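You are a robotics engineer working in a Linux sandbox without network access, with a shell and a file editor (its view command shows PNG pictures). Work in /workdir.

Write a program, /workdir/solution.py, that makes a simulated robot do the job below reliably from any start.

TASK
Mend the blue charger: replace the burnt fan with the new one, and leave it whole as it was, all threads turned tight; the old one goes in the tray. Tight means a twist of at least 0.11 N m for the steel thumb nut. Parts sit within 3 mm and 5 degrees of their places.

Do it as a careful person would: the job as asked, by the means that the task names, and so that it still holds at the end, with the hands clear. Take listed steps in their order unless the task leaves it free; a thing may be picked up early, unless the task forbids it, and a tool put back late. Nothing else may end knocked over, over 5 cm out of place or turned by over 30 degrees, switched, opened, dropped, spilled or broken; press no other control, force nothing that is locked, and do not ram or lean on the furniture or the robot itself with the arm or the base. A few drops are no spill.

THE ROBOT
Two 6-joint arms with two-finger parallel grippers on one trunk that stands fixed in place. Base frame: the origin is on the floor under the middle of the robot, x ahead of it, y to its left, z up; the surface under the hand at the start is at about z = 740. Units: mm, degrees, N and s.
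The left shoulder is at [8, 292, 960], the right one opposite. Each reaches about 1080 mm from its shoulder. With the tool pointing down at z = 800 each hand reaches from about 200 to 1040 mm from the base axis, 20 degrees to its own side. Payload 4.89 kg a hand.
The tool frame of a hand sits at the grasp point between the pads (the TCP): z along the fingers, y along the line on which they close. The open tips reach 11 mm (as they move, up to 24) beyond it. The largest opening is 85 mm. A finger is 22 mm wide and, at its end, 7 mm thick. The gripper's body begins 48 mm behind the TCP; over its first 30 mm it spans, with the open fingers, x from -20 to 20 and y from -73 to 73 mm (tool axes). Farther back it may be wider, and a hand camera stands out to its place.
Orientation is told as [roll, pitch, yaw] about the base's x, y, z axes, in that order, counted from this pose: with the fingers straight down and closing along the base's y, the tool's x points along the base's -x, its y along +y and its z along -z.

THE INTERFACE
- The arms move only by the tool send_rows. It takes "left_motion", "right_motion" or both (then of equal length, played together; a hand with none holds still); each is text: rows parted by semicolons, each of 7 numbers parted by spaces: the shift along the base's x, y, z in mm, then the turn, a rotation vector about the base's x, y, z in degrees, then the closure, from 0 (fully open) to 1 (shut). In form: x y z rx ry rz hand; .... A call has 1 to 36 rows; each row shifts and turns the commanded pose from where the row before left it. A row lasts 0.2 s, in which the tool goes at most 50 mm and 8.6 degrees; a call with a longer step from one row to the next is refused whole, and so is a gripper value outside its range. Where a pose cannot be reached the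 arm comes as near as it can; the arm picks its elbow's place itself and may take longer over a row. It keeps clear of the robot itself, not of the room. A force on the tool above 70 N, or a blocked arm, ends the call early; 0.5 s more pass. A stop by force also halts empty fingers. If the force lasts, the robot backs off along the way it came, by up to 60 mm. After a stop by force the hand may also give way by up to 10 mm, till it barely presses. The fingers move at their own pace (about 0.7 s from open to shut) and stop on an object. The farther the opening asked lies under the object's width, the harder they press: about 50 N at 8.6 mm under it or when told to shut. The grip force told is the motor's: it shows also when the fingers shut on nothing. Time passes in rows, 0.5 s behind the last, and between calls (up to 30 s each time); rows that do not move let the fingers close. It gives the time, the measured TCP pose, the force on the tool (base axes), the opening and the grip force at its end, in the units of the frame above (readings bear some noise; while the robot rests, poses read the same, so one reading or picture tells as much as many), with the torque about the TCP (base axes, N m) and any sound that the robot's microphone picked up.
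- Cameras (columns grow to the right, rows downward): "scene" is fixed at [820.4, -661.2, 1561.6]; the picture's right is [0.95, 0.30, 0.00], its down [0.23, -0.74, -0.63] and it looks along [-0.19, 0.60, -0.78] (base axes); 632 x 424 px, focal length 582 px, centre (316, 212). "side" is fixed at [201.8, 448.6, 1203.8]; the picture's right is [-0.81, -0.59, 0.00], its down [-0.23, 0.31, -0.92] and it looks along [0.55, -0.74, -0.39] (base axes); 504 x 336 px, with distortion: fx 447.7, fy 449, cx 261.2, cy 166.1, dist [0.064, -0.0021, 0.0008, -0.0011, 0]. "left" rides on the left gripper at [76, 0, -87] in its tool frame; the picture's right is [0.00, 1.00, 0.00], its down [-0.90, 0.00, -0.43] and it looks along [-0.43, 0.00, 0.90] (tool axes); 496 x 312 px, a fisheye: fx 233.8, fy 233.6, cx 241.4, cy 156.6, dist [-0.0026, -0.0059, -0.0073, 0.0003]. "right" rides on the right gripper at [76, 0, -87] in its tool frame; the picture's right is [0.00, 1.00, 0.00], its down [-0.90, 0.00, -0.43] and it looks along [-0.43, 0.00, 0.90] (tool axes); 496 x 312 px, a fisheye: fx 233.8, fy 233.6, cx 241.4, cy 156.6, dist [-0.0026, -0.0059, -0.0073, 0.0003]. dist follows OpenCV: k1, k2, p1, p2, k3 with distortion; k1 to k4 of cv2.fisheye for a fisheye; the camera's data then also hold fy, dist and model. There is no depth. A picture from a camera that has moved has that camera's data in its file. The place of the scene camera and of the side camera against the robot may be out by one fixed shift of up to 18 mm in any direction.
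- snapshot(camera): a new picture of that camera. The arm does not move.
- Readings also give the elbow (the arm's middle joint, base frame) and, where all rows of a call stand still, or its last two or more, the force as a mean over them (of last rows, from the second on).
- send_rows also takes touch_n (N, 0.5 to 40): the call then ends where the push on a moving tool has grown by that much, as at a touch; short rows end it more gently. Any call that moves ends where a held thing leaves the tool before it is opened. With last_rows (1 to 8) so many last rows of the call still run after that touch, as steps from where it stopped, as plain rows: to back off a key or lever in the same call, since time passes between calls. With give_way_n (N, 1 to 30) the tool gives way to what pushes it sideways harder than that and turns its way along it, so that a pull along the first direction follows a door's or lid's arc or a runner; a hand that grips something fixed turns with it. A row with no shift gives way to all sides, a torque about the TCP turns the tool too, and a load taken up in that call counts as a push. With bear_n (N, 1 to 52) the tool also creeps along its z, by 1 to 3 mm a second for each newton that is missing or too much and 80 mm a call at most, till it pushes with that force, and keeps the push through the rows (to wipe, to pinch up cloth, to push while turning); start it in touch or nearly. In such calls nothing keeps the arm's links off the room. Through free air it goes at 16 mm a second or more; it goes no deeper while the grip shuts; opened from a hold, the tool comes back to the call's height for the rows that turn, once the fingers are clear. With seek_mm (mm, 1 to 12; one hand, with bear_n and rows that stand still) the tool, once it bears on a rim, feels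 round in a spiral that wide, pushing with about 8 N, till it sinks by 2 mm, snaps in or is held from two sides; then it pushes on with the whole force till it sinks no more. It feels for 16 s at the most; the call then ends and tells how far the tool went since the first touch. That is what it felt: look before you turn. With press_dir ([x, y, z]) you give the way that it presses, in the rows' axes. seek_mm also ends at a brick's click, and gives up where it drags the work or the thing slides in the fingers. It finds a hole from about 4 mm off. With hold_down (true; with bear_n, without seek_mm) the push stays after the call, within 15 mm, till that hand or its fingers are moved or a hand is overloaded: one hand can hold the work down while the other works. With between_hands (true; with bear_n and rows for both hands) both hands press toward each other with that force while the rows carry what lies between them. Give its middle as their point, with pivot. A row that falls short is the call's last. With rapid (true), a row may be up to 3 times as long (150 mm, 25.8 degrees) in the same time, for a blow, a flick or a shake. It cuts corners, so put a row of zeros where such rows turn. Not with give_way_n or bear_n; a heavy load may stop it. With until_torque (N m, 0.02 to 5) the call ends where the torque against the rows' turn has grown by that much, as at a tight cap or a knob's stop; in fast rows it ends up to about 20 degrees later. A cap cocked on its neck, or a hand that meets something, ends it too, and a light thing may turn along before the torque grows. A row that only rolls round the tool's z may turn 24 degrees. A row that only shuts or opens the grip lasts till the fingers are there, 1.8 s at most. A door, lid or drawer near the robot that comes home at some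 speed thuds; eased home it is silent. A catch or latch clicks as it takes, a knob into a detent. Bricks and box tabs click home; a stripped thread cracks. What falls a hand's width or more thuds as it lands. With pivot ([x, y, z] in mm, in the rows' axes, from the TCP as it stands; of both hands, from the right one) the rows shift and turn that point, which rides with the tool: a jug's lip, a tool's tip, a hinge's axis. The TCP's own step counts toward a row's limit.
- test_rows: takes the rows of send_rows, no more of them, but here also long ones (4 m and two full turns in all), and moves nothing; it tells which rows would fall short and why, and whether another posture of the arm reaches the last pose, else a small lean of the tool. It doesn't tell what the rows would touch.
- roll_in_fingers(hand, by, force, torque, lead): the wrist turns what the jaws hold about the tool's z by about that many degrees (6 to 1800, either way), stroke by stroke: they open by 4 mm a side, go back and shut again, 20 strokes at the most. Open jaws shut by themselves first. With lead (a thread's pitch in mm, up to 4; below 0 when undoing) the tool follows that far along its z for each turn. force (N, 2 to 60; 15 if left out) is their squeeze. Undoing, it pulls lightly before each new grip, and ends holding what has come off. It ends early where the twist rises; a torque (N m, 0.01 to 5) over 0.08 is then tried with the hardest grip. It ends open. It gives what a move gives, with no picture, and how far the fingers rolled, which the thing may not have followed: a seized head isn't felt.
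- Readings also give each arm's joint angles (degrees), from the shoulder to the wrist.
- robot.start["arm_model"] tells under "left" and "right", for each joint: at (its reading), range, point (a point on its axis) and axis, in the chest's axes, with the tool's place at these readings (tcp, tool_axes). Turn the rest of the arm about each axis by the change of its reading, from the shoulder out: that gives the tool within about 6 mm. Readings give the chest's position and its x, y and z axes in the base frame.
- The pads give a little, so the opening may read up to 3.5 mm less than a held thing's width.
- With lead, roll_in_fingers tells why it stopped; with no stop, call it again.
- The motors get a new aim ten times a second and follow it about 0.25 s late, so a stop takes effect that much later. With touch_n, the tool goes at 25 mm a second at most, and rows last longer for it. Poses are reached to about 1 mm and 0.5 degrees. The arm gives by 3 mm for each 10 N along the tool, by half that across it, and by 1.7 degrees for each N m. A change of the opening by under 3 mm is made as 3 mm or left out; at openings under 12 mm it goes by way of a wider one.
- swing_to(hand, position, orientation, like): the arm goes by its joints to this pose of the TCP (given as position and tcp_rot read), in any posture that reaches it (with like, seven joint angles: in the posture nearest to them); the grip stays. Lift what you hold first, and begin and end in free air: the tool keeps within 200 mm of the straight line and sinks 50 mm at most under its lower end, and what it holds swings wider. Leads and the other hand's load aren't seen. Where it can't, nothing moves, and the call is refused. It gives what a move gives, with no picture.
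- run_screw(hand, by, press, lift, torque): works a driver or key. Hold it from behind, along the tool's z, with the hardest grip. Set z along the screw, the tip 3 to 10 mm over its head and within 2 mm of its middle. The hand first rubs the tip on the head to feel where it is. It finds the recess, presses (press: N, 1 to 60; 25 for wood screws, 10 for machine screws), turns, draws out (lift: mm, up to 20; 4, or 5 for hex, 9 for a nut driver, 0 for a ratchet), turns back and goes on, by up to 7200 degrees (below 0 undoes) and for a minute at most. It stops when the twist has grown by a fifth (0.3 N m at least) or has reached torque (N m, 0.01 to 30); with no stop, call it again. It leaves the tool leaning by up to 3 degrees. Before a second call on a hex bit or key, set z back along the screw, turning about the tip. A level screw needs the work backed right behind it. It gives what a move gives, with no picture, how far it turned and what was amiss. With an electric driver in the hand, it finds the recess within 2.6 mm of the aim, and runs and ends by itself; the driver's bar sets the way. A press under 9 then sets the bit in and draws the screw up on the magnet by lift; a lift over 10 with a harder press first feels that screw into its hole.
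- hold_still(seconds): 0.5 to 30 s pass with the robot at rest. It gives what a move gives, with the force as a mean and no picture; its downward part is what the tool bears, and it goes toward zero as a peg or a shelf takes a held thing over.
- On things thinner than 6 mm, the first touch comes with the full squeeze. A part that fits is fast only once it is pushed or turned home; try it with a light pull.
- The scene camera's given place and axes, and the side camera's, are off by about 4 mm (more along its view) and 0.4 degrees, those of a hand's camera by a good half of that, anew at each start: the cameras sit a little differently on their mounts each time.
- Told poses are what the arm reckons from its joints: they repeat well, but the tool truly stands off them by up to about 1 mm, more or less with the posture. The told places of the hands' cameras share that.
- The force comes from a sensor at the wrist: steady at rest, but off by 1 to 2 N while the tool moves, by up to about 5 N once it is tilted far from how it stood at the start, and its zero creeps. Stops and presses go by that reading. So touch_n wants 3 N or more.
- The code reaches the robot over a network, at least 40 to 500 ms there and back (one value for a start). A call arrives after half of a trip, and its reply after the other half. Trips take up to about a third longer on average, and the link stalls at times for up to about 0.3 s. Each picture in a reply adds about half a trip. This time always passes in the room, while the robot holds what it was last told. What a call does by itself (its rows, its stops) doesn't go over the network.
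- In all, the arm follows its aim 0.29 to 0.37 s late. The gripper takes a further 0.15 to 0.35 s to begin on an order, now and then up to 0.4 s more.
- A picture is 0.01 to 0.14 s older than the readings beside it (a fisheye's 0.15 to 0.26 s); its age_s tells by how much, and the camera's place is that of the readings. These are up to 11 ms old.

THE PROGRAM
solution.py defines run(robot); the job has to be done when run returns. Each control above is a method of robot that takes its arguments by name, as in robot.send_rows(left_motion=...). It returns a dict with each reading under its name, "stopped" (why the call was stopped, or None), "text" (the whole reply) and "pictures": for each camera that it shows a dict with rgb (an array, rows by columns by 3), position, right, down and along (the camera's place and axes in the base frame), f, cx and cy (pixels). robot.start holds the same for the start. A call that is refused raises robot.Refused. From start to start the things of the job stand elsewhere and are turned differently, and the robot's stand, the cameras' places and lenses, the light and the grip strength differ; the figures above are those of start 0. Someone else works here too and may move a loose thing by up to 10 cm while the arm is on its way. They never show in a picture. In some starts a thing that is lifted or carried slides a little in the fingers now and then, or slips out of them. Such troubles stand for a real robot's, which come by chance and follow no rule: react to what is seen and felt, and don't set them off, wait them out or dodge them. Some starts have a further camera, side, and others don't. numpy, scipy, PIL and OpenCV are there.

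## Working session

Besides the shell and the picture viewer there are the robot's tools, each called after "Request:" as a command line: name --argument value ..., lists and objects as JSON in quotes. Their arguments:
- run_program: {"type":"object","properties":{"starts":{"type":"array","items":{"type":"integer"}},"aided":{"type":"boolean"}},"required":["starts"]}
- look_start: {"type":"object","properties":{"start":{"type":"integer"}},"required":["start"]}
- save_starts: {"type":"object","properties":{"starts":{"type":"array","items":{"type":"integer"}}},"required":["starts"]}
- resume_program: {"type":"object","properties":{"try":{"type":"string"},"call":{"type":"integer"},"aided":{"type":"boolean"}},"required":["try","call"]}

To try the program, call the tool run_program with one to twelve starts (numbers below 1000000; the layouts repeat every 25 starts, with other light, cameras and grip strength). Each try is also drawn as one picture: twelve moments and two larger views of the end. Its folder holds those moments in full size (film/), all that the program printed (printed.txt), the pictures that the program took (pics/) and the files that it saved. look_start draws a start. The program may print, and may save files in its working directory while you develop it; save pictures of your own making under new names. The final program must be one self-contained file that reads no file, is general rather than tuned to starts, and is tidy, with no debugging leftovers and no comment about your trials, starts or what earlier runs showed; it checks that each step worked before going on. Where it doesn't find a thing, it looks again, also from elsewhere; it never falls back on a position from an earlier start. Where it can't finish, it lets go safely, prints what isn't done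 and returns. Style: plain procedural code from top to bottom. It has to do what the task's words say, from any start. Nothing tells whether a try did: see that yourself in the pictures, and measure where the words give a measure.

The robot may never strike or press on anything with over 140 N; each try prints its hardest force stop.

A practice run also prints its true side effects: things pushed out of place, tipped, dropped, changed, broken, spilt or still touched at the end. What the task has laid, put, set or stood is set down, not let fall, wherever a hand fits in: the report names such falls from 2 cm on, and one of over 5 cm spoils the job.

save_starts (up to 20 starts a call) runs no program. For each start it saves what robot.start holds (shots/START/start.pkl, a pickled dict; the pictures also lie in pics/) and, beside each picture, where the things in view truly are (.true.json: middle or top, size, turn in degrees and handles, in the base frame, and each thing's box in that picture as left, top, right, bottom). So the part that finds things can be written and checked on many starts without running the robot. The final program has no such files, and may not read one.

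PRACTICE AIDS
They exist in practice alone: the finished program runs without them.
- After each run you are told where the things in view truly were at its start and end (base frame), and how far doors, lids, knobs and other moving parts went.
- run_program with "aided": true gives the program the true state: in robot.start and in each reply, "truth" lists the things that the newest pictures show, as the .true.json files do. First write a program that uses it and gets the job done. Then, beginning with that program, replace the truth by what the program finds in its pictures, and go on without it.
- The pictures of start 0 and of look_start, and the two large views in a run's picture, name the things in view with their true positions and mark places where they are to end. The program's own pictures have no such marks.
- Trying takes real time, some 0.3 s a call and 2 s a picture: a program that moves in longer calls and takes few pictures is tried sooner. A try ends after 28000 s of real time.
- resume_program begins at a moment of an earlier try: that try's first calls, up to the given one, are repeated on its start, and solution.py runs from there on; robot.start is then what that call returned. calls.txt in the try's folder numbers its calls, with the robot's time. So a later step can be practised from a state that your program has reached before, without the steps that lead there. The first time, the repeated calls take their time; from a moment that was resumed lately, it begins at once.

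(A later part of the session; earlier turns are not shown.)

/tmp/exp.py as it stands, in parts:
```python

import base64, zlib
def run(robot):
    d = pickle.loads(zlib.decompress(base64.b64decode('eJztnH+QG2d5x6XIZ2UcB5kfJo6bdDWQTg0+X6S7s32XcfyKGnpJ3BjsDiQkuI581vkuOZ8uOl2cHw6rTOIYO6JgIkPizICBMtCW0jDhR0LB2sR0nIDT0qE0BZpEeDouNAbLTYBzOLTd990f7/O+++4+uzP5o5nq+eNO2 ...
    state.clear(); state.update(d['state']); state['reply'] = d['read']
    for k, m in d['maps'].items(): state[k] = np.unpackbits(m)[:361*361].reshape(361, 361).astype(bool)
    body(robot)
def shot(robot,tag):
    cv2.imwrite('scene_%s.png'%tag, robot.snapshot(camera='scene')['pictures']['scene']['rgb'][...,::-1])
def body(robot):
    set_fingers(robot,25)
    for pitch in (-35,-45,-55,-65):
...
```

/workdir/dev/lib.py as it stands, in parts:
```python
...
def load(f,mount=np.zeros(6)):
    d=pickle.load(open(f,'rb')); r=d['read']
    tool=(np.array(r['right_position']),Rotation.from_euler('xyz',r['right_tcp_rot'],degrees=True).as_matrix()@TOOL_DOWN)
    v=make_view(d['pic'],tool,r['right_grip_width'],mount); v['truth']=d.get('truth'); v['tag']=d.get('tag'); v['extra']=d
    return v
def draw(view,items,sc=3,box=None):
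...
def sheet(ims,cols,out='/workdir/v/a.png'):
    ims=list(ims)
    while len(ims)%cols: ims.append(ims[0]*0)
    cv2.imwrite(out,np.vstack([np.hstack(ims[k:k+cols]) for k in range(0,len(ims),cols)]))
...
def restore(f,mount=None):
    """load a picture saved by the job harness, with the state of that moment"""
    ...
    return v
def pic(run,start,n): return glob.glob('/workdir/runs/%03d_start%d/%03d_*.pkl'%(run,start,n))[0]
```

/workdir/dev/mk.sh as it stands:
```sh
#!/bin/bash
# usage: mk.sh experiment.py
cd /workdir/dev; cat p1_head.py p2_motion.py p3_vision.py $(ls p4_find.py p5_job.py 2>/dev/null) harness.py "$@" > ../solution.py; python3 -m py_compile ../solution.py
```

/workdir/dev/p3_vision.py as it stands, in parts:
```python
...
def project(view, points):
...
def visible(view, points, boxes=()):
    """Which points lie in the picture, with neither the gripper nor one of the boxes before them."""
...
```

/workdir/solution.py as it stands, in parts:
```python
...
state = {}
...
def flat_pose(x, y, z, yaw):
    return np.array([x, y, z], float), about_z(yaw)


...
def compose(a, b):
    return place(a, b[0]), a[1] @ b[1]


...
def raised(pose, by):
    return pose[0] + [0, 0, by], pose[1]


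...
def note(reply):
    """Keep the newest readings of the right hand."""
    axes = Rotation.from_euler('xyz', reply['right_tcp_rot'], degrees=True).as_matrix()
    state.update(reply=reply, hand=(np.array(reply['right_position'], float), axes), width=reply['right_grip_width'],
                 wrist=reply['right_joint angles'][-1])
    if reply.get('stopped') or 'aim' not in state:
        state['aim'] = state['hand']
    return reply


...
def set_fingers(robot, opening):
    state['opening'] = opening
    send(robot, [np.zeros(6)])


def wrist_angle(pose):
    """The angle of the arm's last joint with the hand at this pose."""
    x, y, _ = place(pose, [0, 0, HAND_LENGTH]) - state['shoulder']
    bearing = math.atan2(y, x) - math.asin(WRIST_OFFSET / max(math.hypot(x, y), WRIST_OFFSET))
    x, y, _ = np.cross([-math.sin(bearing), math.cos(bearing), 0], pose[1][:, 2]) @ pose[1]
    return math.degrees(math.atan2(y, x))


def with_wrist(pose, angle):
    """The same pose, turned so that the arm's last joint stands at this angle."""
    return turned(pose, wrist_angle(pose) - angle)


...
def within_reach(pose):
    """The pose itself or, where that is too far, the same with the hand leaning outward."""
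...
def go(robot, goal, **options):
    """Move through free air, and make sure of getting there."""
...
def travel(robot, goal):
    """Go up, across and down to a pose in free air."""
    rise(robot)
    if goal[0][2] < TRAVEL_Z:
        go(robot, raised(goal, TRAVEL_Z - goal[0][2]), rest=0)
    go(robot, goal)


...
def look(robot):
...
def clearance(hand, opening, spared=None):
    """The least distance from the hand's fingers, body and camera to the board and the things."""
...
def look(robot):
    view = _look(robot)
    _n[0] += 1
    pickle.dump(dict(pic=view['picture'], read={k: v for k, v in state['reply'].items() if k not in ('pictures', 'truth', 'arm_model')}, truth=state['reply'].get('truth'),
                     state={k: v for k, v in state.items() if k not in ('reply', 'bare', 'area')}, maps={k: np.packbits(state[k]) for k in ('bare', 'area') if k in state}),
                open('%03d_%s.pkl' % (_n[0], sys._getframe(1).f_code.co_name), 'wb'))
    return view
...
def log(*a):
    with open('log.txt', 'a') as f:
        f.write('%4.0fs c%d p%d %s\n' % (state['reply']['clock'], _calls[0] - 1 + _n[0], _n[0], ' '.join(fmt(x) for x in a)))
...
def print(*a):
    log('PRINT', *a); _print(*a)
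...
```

View /workdir/v/a.png

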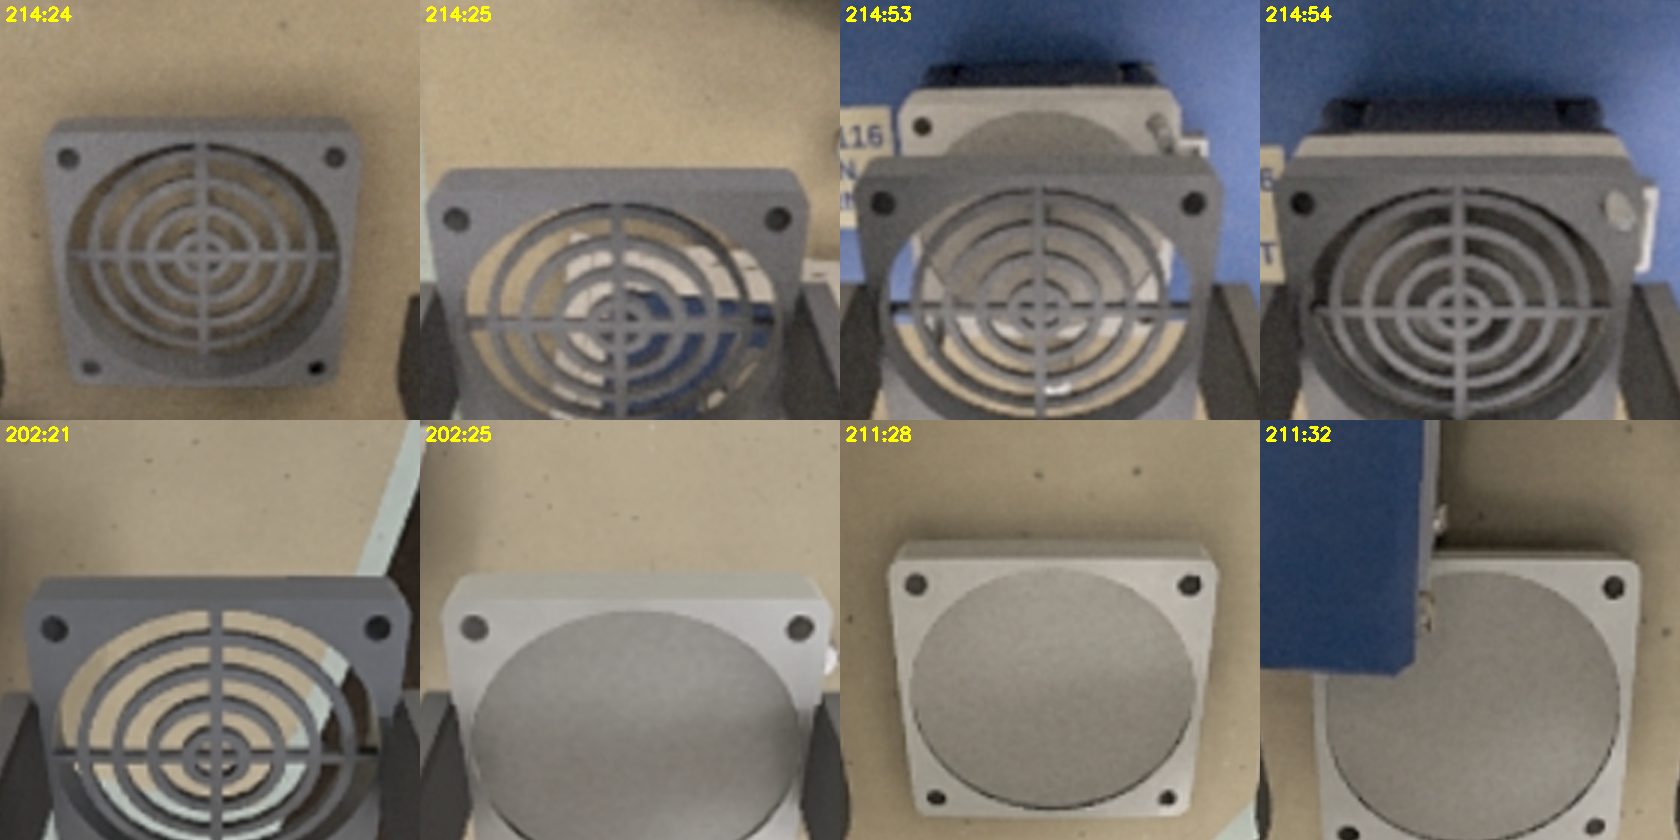

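```bash
cd /workdir/runs; grep -A4 -m1 Mishap 019_start201/log.txt | cut -c1-130; echo; grep -A4 -m1 Mishap 019_start206/log.txt | cut -c1-130; echo; grep -A4 -m1 Mishap 017_start109/log.txt | cut -c1-130; grep -A5  slipped 017_start109/log.txt | cut -c1-130; echo;  grep -B3 -A6 -m1 Mishap 019_start203/log.txt | cut -c1-130; echo; grep -B3 -A6 -m1 Mishap 019_start212/log.txt | cut -c1-130; sed -n 1,3p 019_start212/calls.txt; grep -n -E "^ *(28[0-9]|29[0-5])\b" 019_start212/calls.txt | cut -c1-100
```

```text
 275s c128 p20 PRINT Mishap: the guard slipped out of the fingers.
 278s c131 p21 measure charger (657.0 -104.2 798.0 | -97.6) 0.89 0.91
 278s c131 p21 stack guard (656.0 -104.4 798.0 | -98.7) 0.04
 279s c133 p22 measure guard (648.0 -106.0 742.0 | 6.5) 0.24 0.38
 279s c133 p22 search guard (457.5 -125.0 742.0 | 36.0) 0.31

 493s c245 p43 PRINT Mishap: the filter slipped out of the fingers.
 496s c248 p44 measure charger (723.0 -78.9 798.0 | -124.4) 0.98 0.99
 496s c248 p44 stack filter (722.2 -78.7 798.0 | -125.2) 0.64
 498s c250 p45 measure charger (722.8 -79.1 798.0 | -124.4) 0.98 0.98
 498s c250 p45 stack filter (722.1 -78.9 798.0 | -125.3) 0.62

 428s c208 p35 PRINT Mishap: the new fan has moved.
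 433s c212 p36 measure new fan (571.2 -191.8 742.0 | -0.6) 0.07 0.26
 433s c212 p36 search new fan (577.5 -95.0 742.0 | 84.0) 0.71
 436s c214 p37 measure new fan (575.3 -95.8 742.0 | 82.6) 0.93 0.93
 436s c214 p37 plug [0.01 0.01 0.03 0.25]
 595s c301 p54 PRINT Mishap: the guard slipped out of the fingers.
 598s c304 p55 measure charger (819.8 -27.9 798.0 | -44.8) 0.97 0.87
 598s c304 p55 stack guard (819.3 -27.0 798.0 | -44.5) 0.04
 601s c306 p56 measure guard (824.8 -28.5 742.0 | -1.0) 0.50 0.46
 601s c306 p56 search guard (817.5 -90.0 742.0 | 42.0) 0.25
 604s c308 p57 measure guard (823.4 -93.1 742.0 | 36.2) 0.21 0.33

 594s c277 p51 DONE 8
 597s c279 p52 measure nut 1 (659.1 -132.6 742.0 | 45.2) 0.84 0.89
 604s c283 p53 measure nut 1 (662.0 -122.2 742.0 | 45.2) 0.16 0.07
 604s c283 p53 PRINT Mishap: the nut 1 has moved.
 610s c287 p54 measure nut 1 (653.7 -124.6 742.0 | 45.2) 0.12 0.25
 610s c287 p54 search nut 1 (647.5 -222.5 742.0 | 0.0) 0.57
 614s c289 p55 measure nut 1 (647.8 -225.7 742.0 | 0.0) 0.80 0.76
 619s c293 p56 measure nut 1 (648.2 -225.6 742.0 | 0.0) 0.69 0.62
 639s c304 p57 measure charger (736.6 -36.4 798.0 | -62.9) 0.98 1.00
 639s c304 p57 stack guard (736.6 -37.1 798.0 | -63.1) 0.98

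 567s c284 p51 DONE 8
 569s c286 p52 measure nut 1 (712.8 -129.2 742.0 | 0.3) 0.86 0.83
 576s c290 p53 measure nut 1 (718.0 -137.6 742.0 | 0.3) 0.18 0.52
 576s c290 p53 PRINT Mishap: the nut 1 has moved.
 581s c294 p54 measure nut 1 (715.8 -135.8 742.0 | 0.3) 0.08 0.42
 581s c294 p54 search nut 1 (697.5 -30.0 742.0 | 0.0) 0.60
 584s c296 p55 measure nut 1 (693.4 -32.2 742.0 | -0.0) 0.50 0.62
 584s c296 p55 search nut 1 (697.5 -30.0 742.0 | 0.0) 0.62
 585s c298 p56 measure nut 1 (699.9 -34.7 742.0 | 0.0) 0.55 0.69
 585s c298 p56 search nut 1 (697.5 -30.0 742.0 | 0.0) 0.62
1 2.4 s send_rows
2 4.3 s send_rows
3 4.6 s snapshot
280:280 560.6 s snapshot
281:281 564.0 s send_rows
282:282 565.3 s send_rows
283:283 566.6 s send_rows
284:284 566.9 s snapshot
285:285 569.1 s send_rows
286:286 569.3 s snapshot
287:287 571.4 s send_rows
288:288 574.5 s send_rows
289:289 576.2 s send_rows
290:290 576.5 s snapshot
291:291 578.1 s send_rows
292:292 579.8 s send_rows
293:293 581.3 s send_rows
294:294 581.5 s snapshot
295:295 583.6 s send_rows
```

```bash
cd /workdir/dev; cat > mkres.py <<'E'
import sys,pickle,base64,glob,subprocess,zlib
# usage: mkres.py body.py run:start:picture ...  -> solution.py that restores the state of the picture resumed at and runs body(robot, key)
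ds={}
for a in sys.argv[2:]:
    r,s,n=map(int,a.split(':'))
    d=pickle.load(open(glob.glob('/workdir/runs/%03d_start%d/%03d_*.pkl'%(r,s,n))[0],'rb'))
    ds[a]=dict(state=d['state'],read=d['read'],maps=d['maps'],at=list(d['pic']['position']))
    calls=[l.split()[0] for l in open('/workdir/runs/%03d_start%d/calls.txt'%(r,s)) if 'snapshot' in l]
    total=len(glob.glob('/workdir/runs/%03d_start%d/[0-9][0-9][0-9]_*.pkl'%(r,s)))
    print(a,'-> try %03d_start%d call'%(r,s),calls[len(calls)-total+n-1])
blob=base64.b64encode(zlib.compress(pickle.dumps(ds))).decode()
open('/tmp/exp.py','w').write('''
import base64, zlib
def run(robot):
    ds = pickle.loads(zlib.decompress(base64.b64decode(%r)))
    key = min(ds, key=lambda k: np.linalg.norm(np.subtract(ds[k]['at'], robot.start['pictures']['right']['position'])))
    d = ds[key]
    state.clear(); state.update(d['state']); state['reply'] = d['read']
    for k, m in d['maps'].items(): state[k] = np.unpackbits(m)[:361*361].reshape(361, 361).astype(bool)
    body(robot, key)
'''%blob+open(sys.argv[1]).read())
subprocess.run(['./mk.sh','/tmp/exp.py'])
E
cat > e11.py <<'E'
SPOTS={'19:201:21':(657,-104),'19:206:44':(723,-79),'19:211:30':(715,-135),'17:109:55':(820,-28),'19:214:23':(596,-65),'19:203:55':(648,-225),'19:212:55':(697,-31)}
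def body(robot,key):
    spot=SPOTS[key]
    set_fingers(robot,85)
    nut=key in('19:203:55','19:212:55')
    side=math.copysign(1,state['wrist'])
    for wrist in side*np.arange(157.5,-160,-45):
        hand=compose(with_wrist(flat_pose(*spot,820 if nut else 895,0),wrist),flat_pose(30 if nut else -70,0,0,0))
        while clearance(within_reach(hand),85)<20: hand=raised(hand,10)
        log('station',hand,wrist_angle(hand))
        if nut: travel(robot,hand)
        else: go(robot,hand)
        look(robot)
E
python3 mkres.py e11.py 19:201:21 19:206:44 19:211:30 17:109:55 19:214:23 19:203:55 19:212:55
```

```text
19:201:21 -> try 019_start201 call 131
19:206:44 -> try 019_start206 call 248
19:211:30 -> try 019_start211 call 186
17:109:55 -> try 017_start109 call 304
19:214:23 -> try 019_start214 call 144
19:203:55 -> try 019_start203 call 289
19:212:55 -> try 019_start212 call 296
```

Request:
resume_program --try "019_start201" --call 131

```text
start 201: the program ran to its end; ended at 297 s after 17 calls; force stops 0; side effects: none; picture: runs/023_start201/film.png
truly, at the start (base frame, mm): blue charger middle [657.0, -105.0, 795.0], turned -97.0 degrees; new fan middle [596.0, -268.0, 754.0], turned 53.0 degrees; white dust filter middle [657.0, -105.0, 828.0], turned -97.0 degrees; grey finger guard middle [657.0, -105.0, 837.0], turned -97.0 degrees; steel thumb nut middle [636.0, -77.0, 848.0], turned -97.0 degrees; steel thumb nut middle [679.0, -133.0, 848.0], turned -97.0 degrees; burnt fan middle [657.0, -109.0, 810.0], turned -97.0 degrees; tray top [659.0, 90.0, 746.0], turned -90.0 degrees; silver finned converter middle [644.0, 211.0, 752.0], turned 3.0 degrees; tray middle [659.0, 90.0, 754.0], turned -90.0 degrees; brown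 return box right front ear middle [556.0, 300.0, 741.0], turned to -0.0 degrees (shut 90.0, open 0.0); brown return box right side middle [626.0, 300.0, 741.0], turned to 0.0 degrees (shut 90.0, open 0.0); brown return box right back ear middle [693.0, 300.0, 741.0], turned to 0.0 degrees (shut 90.0, open 0.0); brown return box wall top middle [535.0, 400.0, 741.0], turned to -0.0 degrees (shut 90.0, open 0.0); brown return box front wall middle [557.0, 400.0, 741.0], turned to -0.0 degrees (shut 90.0, open 0.0); brown return box inner wall middle [513.0, 400.0, 741.0], turned to 0.0 degrees (shut 90.0, open 0.0)
truly, at the end (base frame, mm): blue charger middle [657.0, -105.0, 795.0], turned -97.0 degrees; new fan middle [596.0, -268.0, 754.0], turned 53.0 degrees; white dust filter middle [658.0, -105.0, 828.0], turned -97.0 degrees; grey finger guard middle [694.0, -136.0, 826.0], turned -152.0 degrees; steel thumb nut middle [547.0, -91.0, 749.0], turned -133.0 degrees; steel thumb nut middle [767.0, -118.0, 749.0], turned 47.0 degrees; burnt fan middle [657.0, -109.0, 810.0], turned -97.0 degrees; tray top [659.0, 90.0, 746.0], turned -90.0 degrees; tray middle [659.0, 90.0, 754.0], turned -90.0 degrees; fan leaflet middle [1008.0, -69.0, 874.0], turned -89.0 degrees; silver finned converter middle [644.0, 211.0, 752.0], turned 3.0 degrees; brown return box inner wall middle [513.0, 400.0, 741.0], turned to 0.0 degrees (shut 90.0, open 0.0); brown return box left front ear middle [556.0, 501.0, 741.0], turned to -0.0 degrees (shut 90.0, open 0.0); brown return box wall top middle [535.0, 400.0, 741.0], turned to -0.0 degrees (shut 90.0, open 0.0); brown return box front wall middle [557.0, 400.0, 741.0], turned to -0.0 degrees (shut 90.0, open 0.0); brown return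 box left side middle [626.0, 501.0, 741.0], turned to 0.0 degrees (shut 90.0, open 0.0)
truly, parts that move: brown return box right front ear turns from 90 (shut) to 0 (open) degrees: -0 at the start, -0 to -0 on the way, -0 at the end; brown return box right side turns from 90 (shut) to 0 (open) degrees: 0 at the start, 0 to 0 on the way, 0 at the end; brown return box right back ear turns from 90 (shut) to 0 (open) degrees: 0 at the start, 0 to 0 on the way, 0 at the end; brown return box wall top turns from 90 (shut) to 0 (open) degrees: -0 at the start, -0 to -0 on the way, -0 at the end; brown return box front wall turns from 90 (shut) to 0 (open) degrees: -0 at the start, -0 to -0 on the way, -0 at the end; brown return box inner wall turns from 90 (shut) to 0 (open) degrees: 0 at the start, 0 to 0 on the way, 0 at the end; brown return box left front ear turns from 90 (shut) to 0 (open) degrees: -0 at the start, -0 to -0 on the way, -0 at the end; brown return box left side turns from 90 (shut) to 0 (open) degrees: 0 at the start, 0 to 0 on the way, 0 at the end
```

Request:
resume_program --try "019_start206" --call 248

```text
start 206: the program ran to its end; ended at 520 s after 17 calls; force stops 0; side effects: none; picture: runs/024_start206/film.png
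truly, at the start (base frame, mm): blue charger middle [723.0, -79.0, 795.0], turned -124.0 degrees; new fan middle [900.0, -73.0, 754.0], turned 110.0 degrees; white dust filter middle [723.0, -79.0, 828.0], turned -124.0 degrees; grey finger guard middle [723.0, -79.0, 837.0], turned -124.0 degrees; steel thumb nut middle [717.0, -44.0, 848.0], turned -124.0 degrees; steel thumb nut middle [730.0, -114.0, 848.0], turned -124.0 degrees; burnt fan middle [721.0, -83.0, 810.0], turned -124.0 degrees; tray top [809.0, 90.0, 746.0], turned -90.0 degrees; brown return box right front ear middle [706.0, 300.0, 741.0], turned to -0.0 degrees (shut 90.0, open 0.0); silver finned converter middle [794.0, 211.0, 752.0], turned 3.0 degrees
truly, at the end (base frame, mm): blue charger middle [723.0, -79.0, 795.0], turned -124.0 degrees; new fan middle [721.0, -83.0, 810.0], turned -125.0 degrees; white dust filter middle [701.0, 36.0, 772.0], turned 165.0 degrees; grey finger guard middle [773.0, -242.0, 746.0], turned -105.0 degrees; steel thumb nut middle [807.0, -156.0, 749.0], turned -14.0 degrees; steel thumb nut middle [661.0, 27.0, 749.0], turned 171.0 degrees; burnt fan middle [810.0, 90.0, 758.0], turned -90.0 degrees; tray top [809.0, 90.0, 746.0], turned -90.0 degrees; tray middle [809.0, 90.0, 754.0], turned -90.0 degrees; silver finned converter middle [794.0, 211.0, 752.0], turned 3.0 degrees; fan leaflet middle [1061.0, -88.0, 874.0], turned -88.0 degrees; brown return box right side middle [776.0, 300.0, 741.0], turned to 0.0 degrees (shut 90.0, open 0.0); brown return box right back ear middle [843.0, 300.0, 741.0], turned to 0.0 degrees (shut 90.0, open 0.0); brown return box right front ear middle [706.0, 300.0, 741.0], turned to -0.0 degrees (shut 90.0, open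 0.0); brown return box right lid wing middle [909.0, 310.0, 741.0], turned to 0.0 degrees (shut 90.0, open 0.0); brown return box inner wall middle [663.0, 400.0, 741.0], turned to 0.0 degrees (shut 90.0, open 0.0)
truly, parts that move: brown return box right front ear turns from 90 (shut) to 0 (open) degrees: -0 at the start, -0 to -0 on the way, -0 at the end; brown return box inner wall turns from 90 (shut) to 0 (open) degrees: 0 at the start, 0 to 0 on the way, 0 at the end; brown return box wall top turns from 90 (shut) to 0 (open) degrees: -0 at the start, -0 to -0 on the way, -0 at the end; brown return box left front ear turns from 90 (shut) to 0 (open) degrees: -0 at the start, -0 to -0 on the way, -0 at the end; brown return box front wall turns from 90 (shut) to 0 (open) degrees: -0 at the start, -0 to -0 on the way, -0 at the end; brown return box right side turns from 90 (shut) to 0 (open) degrees: 0 at the start, 0 to 0 on the way, 0 at the end; brown return box right back ear turns from 90 (shut) to 0 (open) degrees: 0 at the start, 0 to 0 on the way, 0 at the end; brown return box right lid wing turns from 90 (shut) to 0 (open) degrees: 0 at the start, 0 to 0 on the way, 0 at the end
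```

Request:
resume_program --try "019_start211" --call 186

```text
start 211: the program ran to its end; ended at 408 s after 18 calls; force stops 0; side effects: none; picture: runs/025_start211/film.png
truly, at the start (base frame, mm): blue charger middle [849.0, -61.0, 795.0], turned -118.0 degrees; new fan middle [909.0, -224.0, 754.0], turned 82.0 degrees; white dust filter middle [849.0, -61.0, 828.0], turned -118.0 degrees; grey finger guard middle [849.0, -61.0, 837.0], turned -118.0 degrees; steel thumb nut middle [838.0, -27.0, 848.0], turned -118.0 degrees; steel thumb nut middle [859.0, -95.0, 848.0], turned -118.0 degrees; burnt fan middle [846.0, -65.0, 810.0], turned -118.0 degrees; tray top [859.0, 140.0, 746.0], turned -90.0 degrees; brown return box right front ear middle [756.0, 350.0, 741.0], turned to -0.0 degrees (shut 90.0, open 0.0); silver finned converter middle [844.0, 261.0, 752.0], turned 3.0 degrees; tray middle [859.0, 140.0, 754.0], turned -90.0 degrees; brown return box inner wall middle [713.0, 450.0, 741.0], turned to 0.0 degrees (shut 90.0, open 0.0)
truly, at the end (base frame, mm): blue charger middle [849.0, -61.0, 795.0], turned -118.0 degrees; new fan middle [909.0, -224.0, 754.0], turned 82.0 degrees; white dust filter middle [758.0, 73.0, 747.0], turned -151.0 degrees; grey finger guard middle [763.0, -208.0, 746.0], turned -120.0 degrees; steel thumb nut middle [748.0, -13.0, 749.0], turned -167.0 degrees; steel thumb nut middle [712.0, -75.0, 749.0], turned -2.0 degrees; burnt fan middle [846.0, -65.0, 810.0], turned -118.0 degrees; tray top [859.0, 140.0, 746.0], turned -90.0 degrees; tray middle [859.0, 140.0, 754.0], turned -90.0 degrees; silver finned converter middle [844.0, 261.0, 752.0], turned 3.0 degrees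; brown return box inner wall middle [713.0, 450.0, 741.0], turned to 0.0 degrees (shut 90.0, open 0.0); fan leaflet middle [1208.0, -37.0, 874.0], turned -91.0 degrees; brown return box wall top middle [735.0, 450.0, 741.0], turned to -0.0 degrees (shut 90.0, open 0.0)
truly, parts that move: brown return box right front ear turns from 90 (shut) to 0 (open) degrees: -0 at the start, -0 to -0 on the way, -0 at the end; brown return box inner wall turns from 90 (shut) to 0 (open) degrees: 0 at the start, 0 to 0 on the way, 0 at the end; brown return box right back ear turns from 90 (shut) to 0 (open) degrees: 0 at the start, 0 to 0 on the way, 0 at the end; brown return box right side turns from 90 (shut) to 0 (open) degrees: 0 at the start, 0 to 0 on the way, 0 at the end; brown return box right lid wing turns from 90 (shut) to 0 (open) degrees: 0 at the start, 0 to 0 on the way, 0 at the end; brown return box wall top turns from 90 (shut) to 0 (open) degrees: -0 at the start, -0 to -0 on the way, -0 at the end; brown return box front wall turns from 90 (shut) to 0 (open) degrees: -0 at the start, -0 to -0 on the way, -0 at the end
```

Request:
resume_program --try "017_start109" --call 304

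```text
start 109: the program ran to its end; ended at 622 s after 17 calls; force stops 0; side effects: none; picture: runs/026_start109/film.png
truly, at the start (base frame, mm): blue charger middle [824.0, -26.0, 795.0], turned -48.0 degrees; new fan middle [582.0, -191.0, 754.0], turned 3.0 degrees; white dust filter middle [824.0, -26.0, 828.0], turned -48.0 degrees; grey finger guard middle [824.0, -26.0, 837.0], turned -48.0 degrees; steel thumb nut middle [789.0, -25.0, 848.0], turned -48.0 degrees; steel thumb nut middle [859.0, -28.0, 848.0], turned -48.0 degrees; burnt fan middle [827.0, -30.0, 810.0], turned -48.0 degrees; tray top [619.0, 41.0, 746.0], turned -10.0 degrees; silver finned converter middle [694.0, 310.0, 752.0], turned 3.0 degrees; tray middle [619.0, 41.0, 754.0], turned -10.0 degrees; brown return box right front ear middle [607.0, 400.0, 741.0], turned to -0.0 degrees (shut 90.0, open 0.0); brown return box right side middle [676.0, 399.0, 741.0], turned to 0.0 degrees (shut 90.0, open 0.0); brown return box right back ear middle [743.0, 400.0, 741.0], turned to 0.0 degrees (shut 90.0, open 0.0); brown return box inner wall middle [563.0, 500.0, 741.0], turned to 0.0 degrees (shut 90.0, open 0.0); brown return box wall top middle [585.0, 500.0, 741.0], turned to -0.0 degrees (shut 90.0, open 0.0); brown return box front wall middle [608.0, 500.0, 741.0], turned to -0.0 degrees (shut 90.0, open 0.0)
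truly, at the end (base frame, mm): blue charger middle [820.0, -28.0, 795.0], turned -45.0 degrees; new fan middle [824.0, -32.0, 810.0], turned -45.0 degrees; white dust filter middle [820.0, -29.0, 828.0], turned -45.0 degrees; grey finger guard middle [820.0, -42.0, 837.0], turned -46.0 degrees; steel thumb nut middle [737.0, -97.0, 749.0], turned -33.0 degrees; steel thumb nut middle [785.0, -151.0, 749.0], turned -17.0 degrees; burnt fan middle [618.0, 41.0, 758.0], turned -11.0 degrees; tray top [619.0, 41.0, 746.0], turned -10.0 degrees; fan leaflet middle [1076.0, 31.0, 874.0], turned -89.0 degrees; tray middle [619.0, 41.0, 754.0], turned -10.0 degrees; brown return box inner wall middle [563.0, 500.0, 741.0], turned to 0.0 degrees (shut 90.0, open 0.0); brown return box wall top middle [585.0, 500.0, 741.0], turned to -0.0 degrees (shut 90.0, open 0.0); brown return box front wall middle [608.0, 500.0, 741.0], turned to -0.0 degrees (shut 90.0, open 0.0); brown return box right front ear middle [607.0, 400.0, 741.0], turned to -0.0 degrees (shut 90.0, open 0.0); brown return box left front ear middle [607.0, 600.0, 741.0], turned to -0.0 degrees (shut 90.0, open 0.0); brown return box middle [676.0, 500.0, 741.0], turned -90.0 degrees
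truly, parts that move: brown return box right front ear turns from 90 (shut) to 0 (open) degrees: -0 at the start, -0 to -0 on the way, -0 at the end; brown return box right side turns from 90 (shut) to 0 (open) degrees: 0 at the start, 0 to 0 on the way, 0 at the end; brown return box right back ear turns from 90 (shut) to 0 (open) degrees: 0 at the start, 0 to 0 on the way, 0 at the end; brown return box inner wall turns from 90 (shut) to 0 (open) degrees: 0 at the start, 0 to 0 on the way, 0 at the end; brown return box wall top turns from 90 (shut) to 0 (open) degrees: -0 at the start, -0 to -0 on the way, -0 at the end; brown return box front wall turns from 90 (shut) to 0 (open) degrees: -0 at the start, -0 to -0 on the way, -0 at the end; brown return box left front ear turns from 90 (shut) to 0 (open) degrees: -0 at the start, -0 to -0 on the way, -0 at the end; brown return box left side turns from 90 (shut) to 0 (open) degrees: 0 at the start, 0 to 0 on the way, 0 at the end
```

Request:
resume_program --try "019_start214" --call 144

```text
start 214: the program ran to its end; ended at 336 s after 17 calls; force stops 0; side effects: none; picture: runs/027_start214/film.png
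truly, at the start (base frame, mm): blue charger middle [680.0, -178.0, 795.0], turned -108.0 degrees; new fan middle [664.0, -337.0, 754.0], turned -68.0 degrees; white dust filter middle [680.0, -178.0, 828.0], turned -108.0 degrees; grey finger guard middle [680.0, -178.0, 837.0], turned -108.0 degrees; steel thumb nut middle [663.0, -147.0, 848.0], turned -108.0 degrees; steel thumb nut middle [696.0, -209.0, 848.0], turned -108.0 degrees; burnt fan middle [678.0, -182.0, 810.0], turned -108.0 degrees; tray top [709.0, 40.0, 746.0], turned -90.0 degrees; tray middle [709.0, 40.0, 754.0], turned -90.0 degrees; silver finned converter middle [694.0, 161.0, 752.0], turned 3.0 degrees; brown return box right front ear middle [607.0, 250.0, 741.0], turned to -0.0 degrees (shut 90.0, open 0.0); brown return box right side middle [676.0, 250.0, 741.0], turned to 0.0 degrees (shut 90.0, open 0.0); brown return box right back ear middle [743.0, 250.0, 741.0], turned to 0.0 degrees (shut 90.0, open 0.0); brown return box inner wall middle [563.0, 350.0, 741.0], turned to 0.0 degrees (shut 90.0, open 0.0); brown return box wall top middle [585.0, 350.0, 741.0], turned to -0.0 degrees (shut 90.0, open 0.0); brown return box front wall middle [607.0, 350.0, 741.0], turned to -0.0 degrees (shut 90.0, open 0.0)
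truly, at the end (base frame, mm): blue charger middle [680.0, -178.0, 795.0], turned -108.0 degrees; new fan middle [664.0, -337.0, 754.0], turned -68.0 degrees; white dust filter middle [680.0, -178.0, 828.0], turned -108.0 degrees; grey finger guard middle [596.0, -65.0, 746.0], turned -93.0 degrees; steel thumb nut middle [787.0, -210.0, 749.0], turned -14.0 degrees; steel thumb nut middle [573.0, -146.0, 749.0], turned -150.0 degrees; burnt fan middle [679.0, -183.0, 810.0], turned -108.0 degrees; tray top [709.0, 40.0, 746.0], turned -90.0 degrees; tray middle [709.0, 40.0, 754.0], turned -90.0 degrees; silver finned converter middle [694.0, 161.0, 752.0], turned 3.0 degrees; fan leaflet middle [949.0, -121.0, 874.0], turned -98.0 degrees; brown return box right side middle [676.0, 250.0, 741.0], turned to 0.0 degrees (shut 90.0, open 0.0); brown return box right front ear middle [607.0, 250.0, 741.0], turned to -0.0 degrees (shut 90.0, open 0.0); brown return box right back ear middle [743.0, 250.0, 741.0], turned to 0.0 degrees (shut 90.0, open 0.0); brown return box left front ear middle [606.0, 451.0, 741.0], turned to -0.0 degrees (shut 90.0, open 0.0); brown return box inner wall middle [563.0, 350.0, 741.0], turned to 0.0 degrees (shut 90.0, open 0.0)
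truly, parts that move: brown return box right front ear turns from 90 (shut) to 0 (open) degrees: -0 at the start, -0 to -0 on the way, -0 at the end; brown return box right side turns from 90 (shut) to 0 (open) degrees: 0 at the start, 0 to 0 on the way, 0 at the end; brown return box right back ear turns from 90 (shut) to 0 (open) degrees: 0 at the start, 0 to 0 on the way, 0 at the end; brown return box inner wall turns from 90 (shut) to 0 (open) degrees: 0 at the start, 0 to 0 on the way, 0 at the end; brown return box wall top turns from 90 (shut) to 0 (open) degrees: -0 at the start, -0 to -0 on the way, -0 at the end; brown return box front wall turns from 90 (shut) to 0 (open) degrees: -0 at the start, -0 to -0 on the way, -0 at the end; brown return box left front ear turns from 90 (shut) to 0 (open) degrees: -0 at the start, -0 to -0 on the way, -0 at the end; brown return box left side turns from 90 (shut) to 0 (open) degrees: 0 at the start, 0 to 0 on the way, 0 at the end
```

Request:
resume_program --try "019_start203" --call 289

```text
start 203: the program ran to its end; ended at 666 s after 32 calls; force stops 0; side effects: none; picture: runs/028_start203/film.png
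truly, at the start (base frame, mm): blue charger middle [738.0, -36.0, 795.0], turned -63.0 degrees; new fan middle [802.0, -218.0, 754.0], turned -68.0 degrees; white dust filter middle [738.0, -36.0, 828.0], turned -63.0 degrees; grey finger guard middle [738.0, -36.0, 837.0], turned -63.0 degrees; steel thumb nut middle [704.0, -25.0, 848.0], turned -63.0 degrees; steel thumb nut middle [771.0, -47.0, 848.0], turned -63.0 degrees; burnt fan middle [740.0, -40.0, 810.0], turned -63.0 degrees; tray top [810.0, 140.0, 746.0], turned -90.0 degrees; silver finned converter middle [794.0, 260.0, 752.0], turned 3.0 degrees; brown return box right front ear middle [707.0, 350.0, 741.0], turned to -0.0 degrees (shut 90.0, open 0.0); tray middle [810.0, 140.0, 754.0], turned -90.0 degrees; brown return box right side middle [776.0, 349.0, 741.0], turned to 0.0 degrees (shut 90.0, open 0.0); brown return box right back ear middle [843.0, 350.0, 741.0], turned to 0.0 degrees (shut 90.0, open 0.0); brown return box inner wall middle [663.0, 450.0, 741.0], turned to 0.0 degrees (shut 90.0, open 0.0); brown return box wall top middle [685.0, 450.0, 741.0], turned to -0.0 degrees (shut 90.0, open 0.0); brown return box front wall middle [708.0, 450.0, 741.0], turned to -0.0 degrees (shut 90.0, open 0.0)
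truly, at the end (base frame, mm): blue charger middle [738.0, -36.0, 795.0], turned -63.0 degrees; new fan middle [740.0, -41.0, 810.0], turned -63.0 degrees; white dust filter middle [737.0, -37.0, 828.0], turned -63.0 degrees; grey finger guard middle [737.0, -37.0, 837.0], turned -63.0 degrees; steel thumb nut middle [649.0, -225.0, 749.0], turned 42.0 degrees; steel thumb nut middle [670.0, 98.0, 749.0], turned -149.0 degrees; burnt fan middle [807.0, 139.0, 758.0], turned -90.0 degrees; tray top [809.0, 140.0, 746.0], turned -90.0 degrees; brown return box inner wall middle [663.0, 450.0, 741.0], turned to 0.0 degrees (shut 90.0, open 0.0); brown return box wall top middle [685.0, 450.0, 741.0], turned to -0.0 degrees (shut 90.0, open 0.0); brown return box front wall middle [708.0, 450.0, 741.0], turned to -0.0 degrees (shut 90.0, open 0.0); tray middle [809.0, 140.0, 754.0], turned -90.0 degrees; brown return box left front ear middle [707.0, 550.0, 741.0], turned to -0.0 degrees (shut 90.0, open 0.0); brown return box right front ear middle [707.0, 350.0, 741.0], turned to -0.0 degrees (shut 90.0, open 0.0)
truly, parts that move: brown return box right front ear turns from 90 (shut) to 0 (open) degrees: -0 at the start, -0 to -0 on the way, -0 at the end; brown return box right side turns from 90 (shut) to 0 (open) degrees: 0 at the start, 0 to 0 on the way, 0 at the end; brown return box right back ear turns from 90 (shut) to 0 (open) degrees: 0 at the start, 0 to 0 on the way, 0 at the end; brown return box inner wall turns from 90 (shut) to 0 (open) degrees: 0 at the start, 0 to 0 on the way, 0 at the end; brown return box wall top turns from 90 (shut) to 0 (open) degrees: -0 at the start, -0 to -0 on the way, -0 at the end; brown return box front wall turns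 from 90 (shut) to 0 (open) degrees: -0 at the start, -0 to -0 on the way, -0 at the end; brown return box left front ear turns from 90 (shut) to 0 (open) degrees: -0 at the start, -0 to -0 on the way, -0 at the end; brown return box right lid wing turns from 90 (shut) to 0 (open) degrees: 0 at the start, 0 to 0 on the way, 0 at the end
```

Request:
resume_program --try "019_start212" --call 296

```text
start 212: the program ran to its end; ended at 630 s after 32 calls; force stops 0; side effects: none; picture: runs/029_start212/film.png
truly, at the start (base frame, mm): blue charger middle [823.0, -130.0, 795.0], turned -93.0 degrees; new fan middle [636.0, 13.0, 754.0], turned 82.0 degrees; white dust filter middle [823.0, -130.0, 828.0], turned -93.0 degrees; grey finger guard middle [823.0, -130.0, 837.0], turned -93.0 degrees; steel thumb nut middle [799.0, -103.0, 848.0], turned -93.0 degrees; steel thumb nut middle [846.0, -156.0, 848.0], turned -93.0 degrees; burnt fan middle [822.0, -134.0, 810.0], turned -93.0 degrees; tray top [760.0, 140.0, 746.0], turned -90.0 degrees; silver finned converter middle [744.0, 260.0, 752.0], turned 3.0 degrees; brown return box right front ear middle [657.0, 350.0, 741.0], turned to -0.0 degrees (shut 90.0, open 0.0); tray middle [760.0, 140.0, 754.0], turned -90.0 degrees; brown return box right side middle [726.0, 349.0, 741.0], turned to 0.0 degrees (shut 90.0, open 0.0); brown return box right back ear middle [793.0, 350.0, 741.0], turned to 0.0 degrees (shut 90.0, open 0.0); brown return box inner wall middle [613.0, 450.0, 741.0], turned to 0.0 degrees (shut 90.0, open 0.0); brown return box wall top middle [635.0, 450.0, 741.0], turned to -0.0 degrees (shut 90.0, open 0.0); brown return box front wall middle [658.0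, 450.0, 741.0], turned to -0.0 degrees (shut 90.0, open 0.0)
truly, at the end (base frame, mm): blue charger middle [823.0, -130.0, 795.0], turned -93.0 degrees; new fan middle [823.0, -134.0, 810.0], turned -93.0 degrees; white dust filter middle [823.0, -130.0, 828.0], turned -93.0 degrees; grey finger guard middle [823.0, -130.0, 837.0], turned -93.0 degrees; steel thumb nut middle [697.0, -30.0, 750.0], turned -178.0 degrees; steel thumb nut middle [707.0, -200.0, 749.0], turned 47.0 degrees; burnt fan middle [760.0, 140.0, 758.0], turned -90.0 degrees; tray top [759.0, 140.0, 746.0], turned -90.0 degrees; tray middle [759.0, 140.0, 754.0], turned -90.0 degrees; silver finned converter middle [744.0, 260.0, 752.0], turned 3.0 degrees; fan leaflet middle [1048.0, -3.0, 874.0], turned -89.0 degrees; brown return box inner wall middle [613.0, 450.0, 741.0], turned to 0.0 degrees (shut 90.0, open 0.0); brown return box wall top middle [635.0, 450.0, 741.0], turned to -0.0 degrees (shut 90.0, open 0.0); brown return box right front ear middle [657.0, 350.0, 741.0], turned to -0.0 degrees (shut 90.0, open 0.0); brown return box right side middle [726.0, 349.0, 741.0], turned to 0.0 degrees (shut 90.0, open 0.0); brown return box front wall middle [658.0, 450.0, 741.0], turned to -0.0 degrees (shut 90.0, open 0.0)
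truly, parts that move: brown return box right front ear turns from 90 (shut) to 0 (open) degrees: -0 at the start, -0 to -0 on the way, -0 at the end; brown return box right side turns from 90 (shut) to 0 (open) degrees: 0 at the start, 0 to 0 on the way, 0 at the end; brown return box right back ear turns from 90 (shut) to 0 (open) degrees: 0 at the start, 0 to 0 on the way, 0 at the end; brown return box inner wall turns from 90 (shut) to 0 (open) degrees: 0 at the start, 0 to 0 on the way, 0 at the end; brown return box wall top turns from 90 (shut) to 0 (open) degrees: -0 at the start, -0 to -0 on the way, -0 at the end; brown return box front wall turns from 90 (shut) to 0 (open) degrees: -0 at the start, -0 to -0 on the way, -0 at the end; brown return box left front ear turns from 90 (shut) to 0 (open) degrees: -0 at the start, -0 to -0 on the way, -0 at the end; brown return box left side turns from 90 (shut) to 0 (open) degrees: 0 at the start, 0 to 0 on the way, 0 at the end
```

```bash
cd /workdir/dev; cat > t31.py <<'E'
from lib import *
ims=[]
for r,s,spot in [(23,201,(694,-136,826)),(24,206,(701,36,772)),(26,109,(820,-42,837)),(27,214,(596,-65,746))]:
    for n in range(1,9):
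        v=restore(pic(r,s,n)); u=project(v,np.array(spot,float)).astype(int); u=np.clip(u,50,[446,262])
        ims.append(draw(v,[],2,(u[0]-50,u[1]-50,u[0]+50,u[1]+50)))
for r,s,spot in [(28,203,(649,-225,749)),(29,212,(697,-30,750))]:
    for n in range(1,9):
        v=restore(pic(r,s,n)); u=project(v,np.array(spot,float)).astype(int); u=np.clip(u,25,[471,287])
        ims.append(draw(v,[],4,(u[0]-25,u[1]-25,u[0]+25,u[1]+25)))
sheet(ims,8)
E
python3 t31.py; cat ../runs/028_start203/log.txt
```

```text
 616s c0 p0 station (619.2 -216.4 820.0 | 163.4) -156.36
 621s c3 p1 station (633.7 -198.6 820.0 | 118.4) -109.84
 628s c7 p2 station (656.6 -196.2 820.0 | 73.4) -64.94
 634s c11 p3 station (674.4 -210.7 820.0 | 28.4) -21.46
 640s c15 p4 station (676.8 -233.6 820.0 | -16.6) 21.46
 646s c19 p5 station (662.3 -251.4 820.0 | -61.6) 64.91
 652s c23 p6 station (639.4 -253.8 820.0 | -106.6) 109.81
 658s c27 p7 station (621.6 -239.3 820.0 | -151.6) 156.36
```

View /workdir/v/a.png

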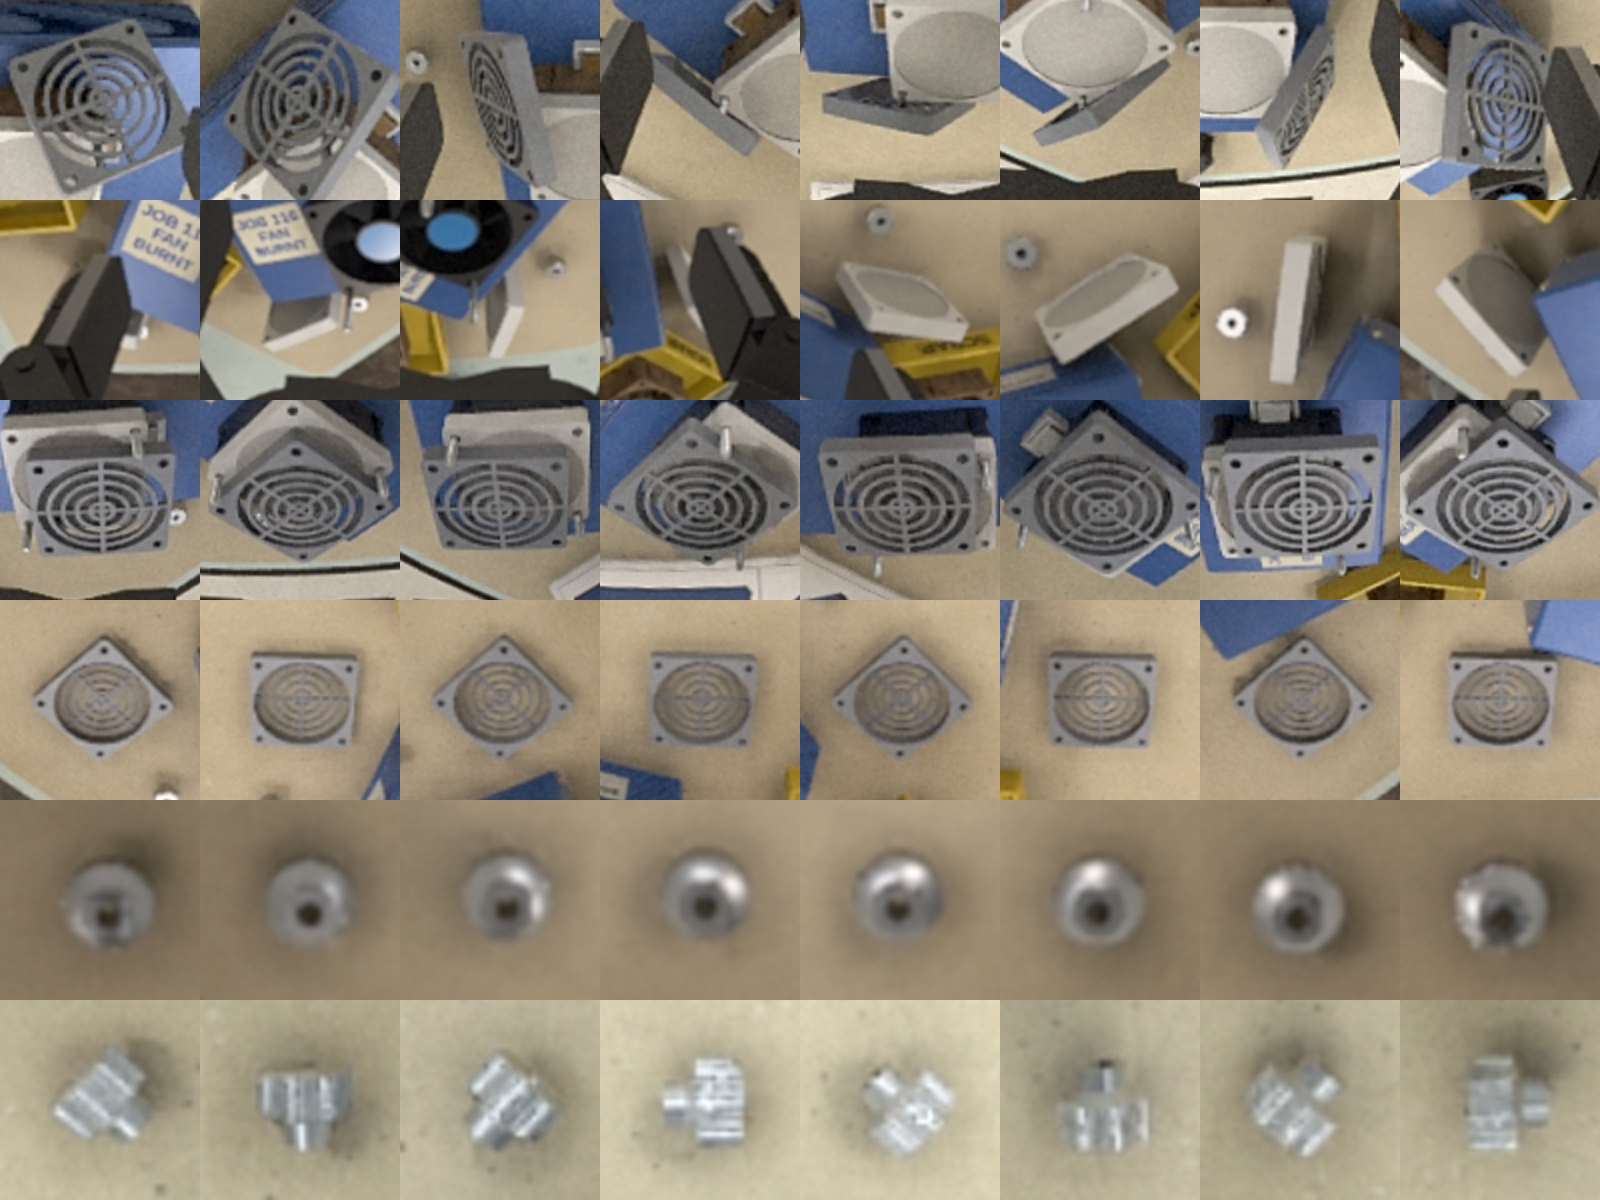

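```bash
cd /workdir/dev; cat > t32.py <<'E'
from lib import *
import time, itertools
def sight_lines(view, pixels):
    """The directions in which the fisheye sees these pixels."""
    flat = (pixels - view['centre']) / view['focal']
    bent = angle = np.linalg.norm(flat, axis=1, keepdims=True) + 1e-9
    for _ in range(4):
        angle = bent / np.polyval(np.r_[view['dist'][3::-1], 1], angle ** 2)
    return np.hstack([flat / bent * np.sin(angle), np.cos(angle)]) @ view['pose'][1].T

def dark_spots(view, count=100):
    light = cv2.GaussianBlur(np.log(view['rgb'].mean(2) + 12), (0, 0), 1.3)
    xx, yy, xy = (cv2.Sobel(light, -1, dx, dy, ksize=3) / 4 for dx, dy in ((2, 0), (0, 2), (1, 1)))
    weakest = (xx + yy) / 2 - np.hypot((xx - yy) / 2, xy)
    rows, cols = np.nonzero((weakest == cv2.dilate(weakest, np.ones((5, 5)))) & (weakest > 0.004))
    px=np.column_stack([cols, rows]).astype(float); s=weakest[rows,cols]
    lines=sight_lines(view,px)
    ok=visible(view, view['pose'][0]+150*lines)
    return px[ok], s[ok]
CASES=[(23,201,(694,-136,826)),(24,206,(701,36,772)),(26,109,(820,-42,837)),(27,214,(596,-65,746))]
if __name__=='__main__':
    ims=[]
    for r,s,spot in CASES:
        for n in range(1,9):
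            v=restore(pic(r,s,n)); u=project(v,np.array(spot,float)).astype(int); u=np.clip(u,50,[446,262])
            px,st=dark_spots(v); print(len(px),(st>0.008).sum(),(st>0.016).sum(),end=' | ')
            im=draw(v,[],2)
            for p,t in zip(px,st): cv2.circle(im,tuple(int(x) for x in (p+0.5)*2),4,(0,0,255) if t>0.016 else (0,255,255) if t>0.008 else (255,255,0),1)
            ims.append(im[2*u[1]-100:2*u[1]+100,2*u[0]-100:2*u[0]+100])
        print()
    sheet(ims,8)
E
python3 t32.py
```

```text
712 366 194 | 871 468 222 | 1006 510 202 | 977 532 225 | 812 389 201 | 970 463 136 | 913 389 149 | 826 405 181 | 
588 338 190 | 665 362 164 | 719 396 177 | 861 412 155 | 765 317 121 | 964 470 179 | 803 404 185 | 612 310 157 | 
888 475 251 | 1027 593 330 | 868 433 233 | 720 366 173 | 828 467 248 | 953 475 204 | 973 527 225 | 859 480 255 | 
879 429 117 | 1004 513 164 | 1226 660 177 | 1263 622 129 | 1248 672 216 | 1084 547 180 | 916 418 135 | 837 397 171 | 
```

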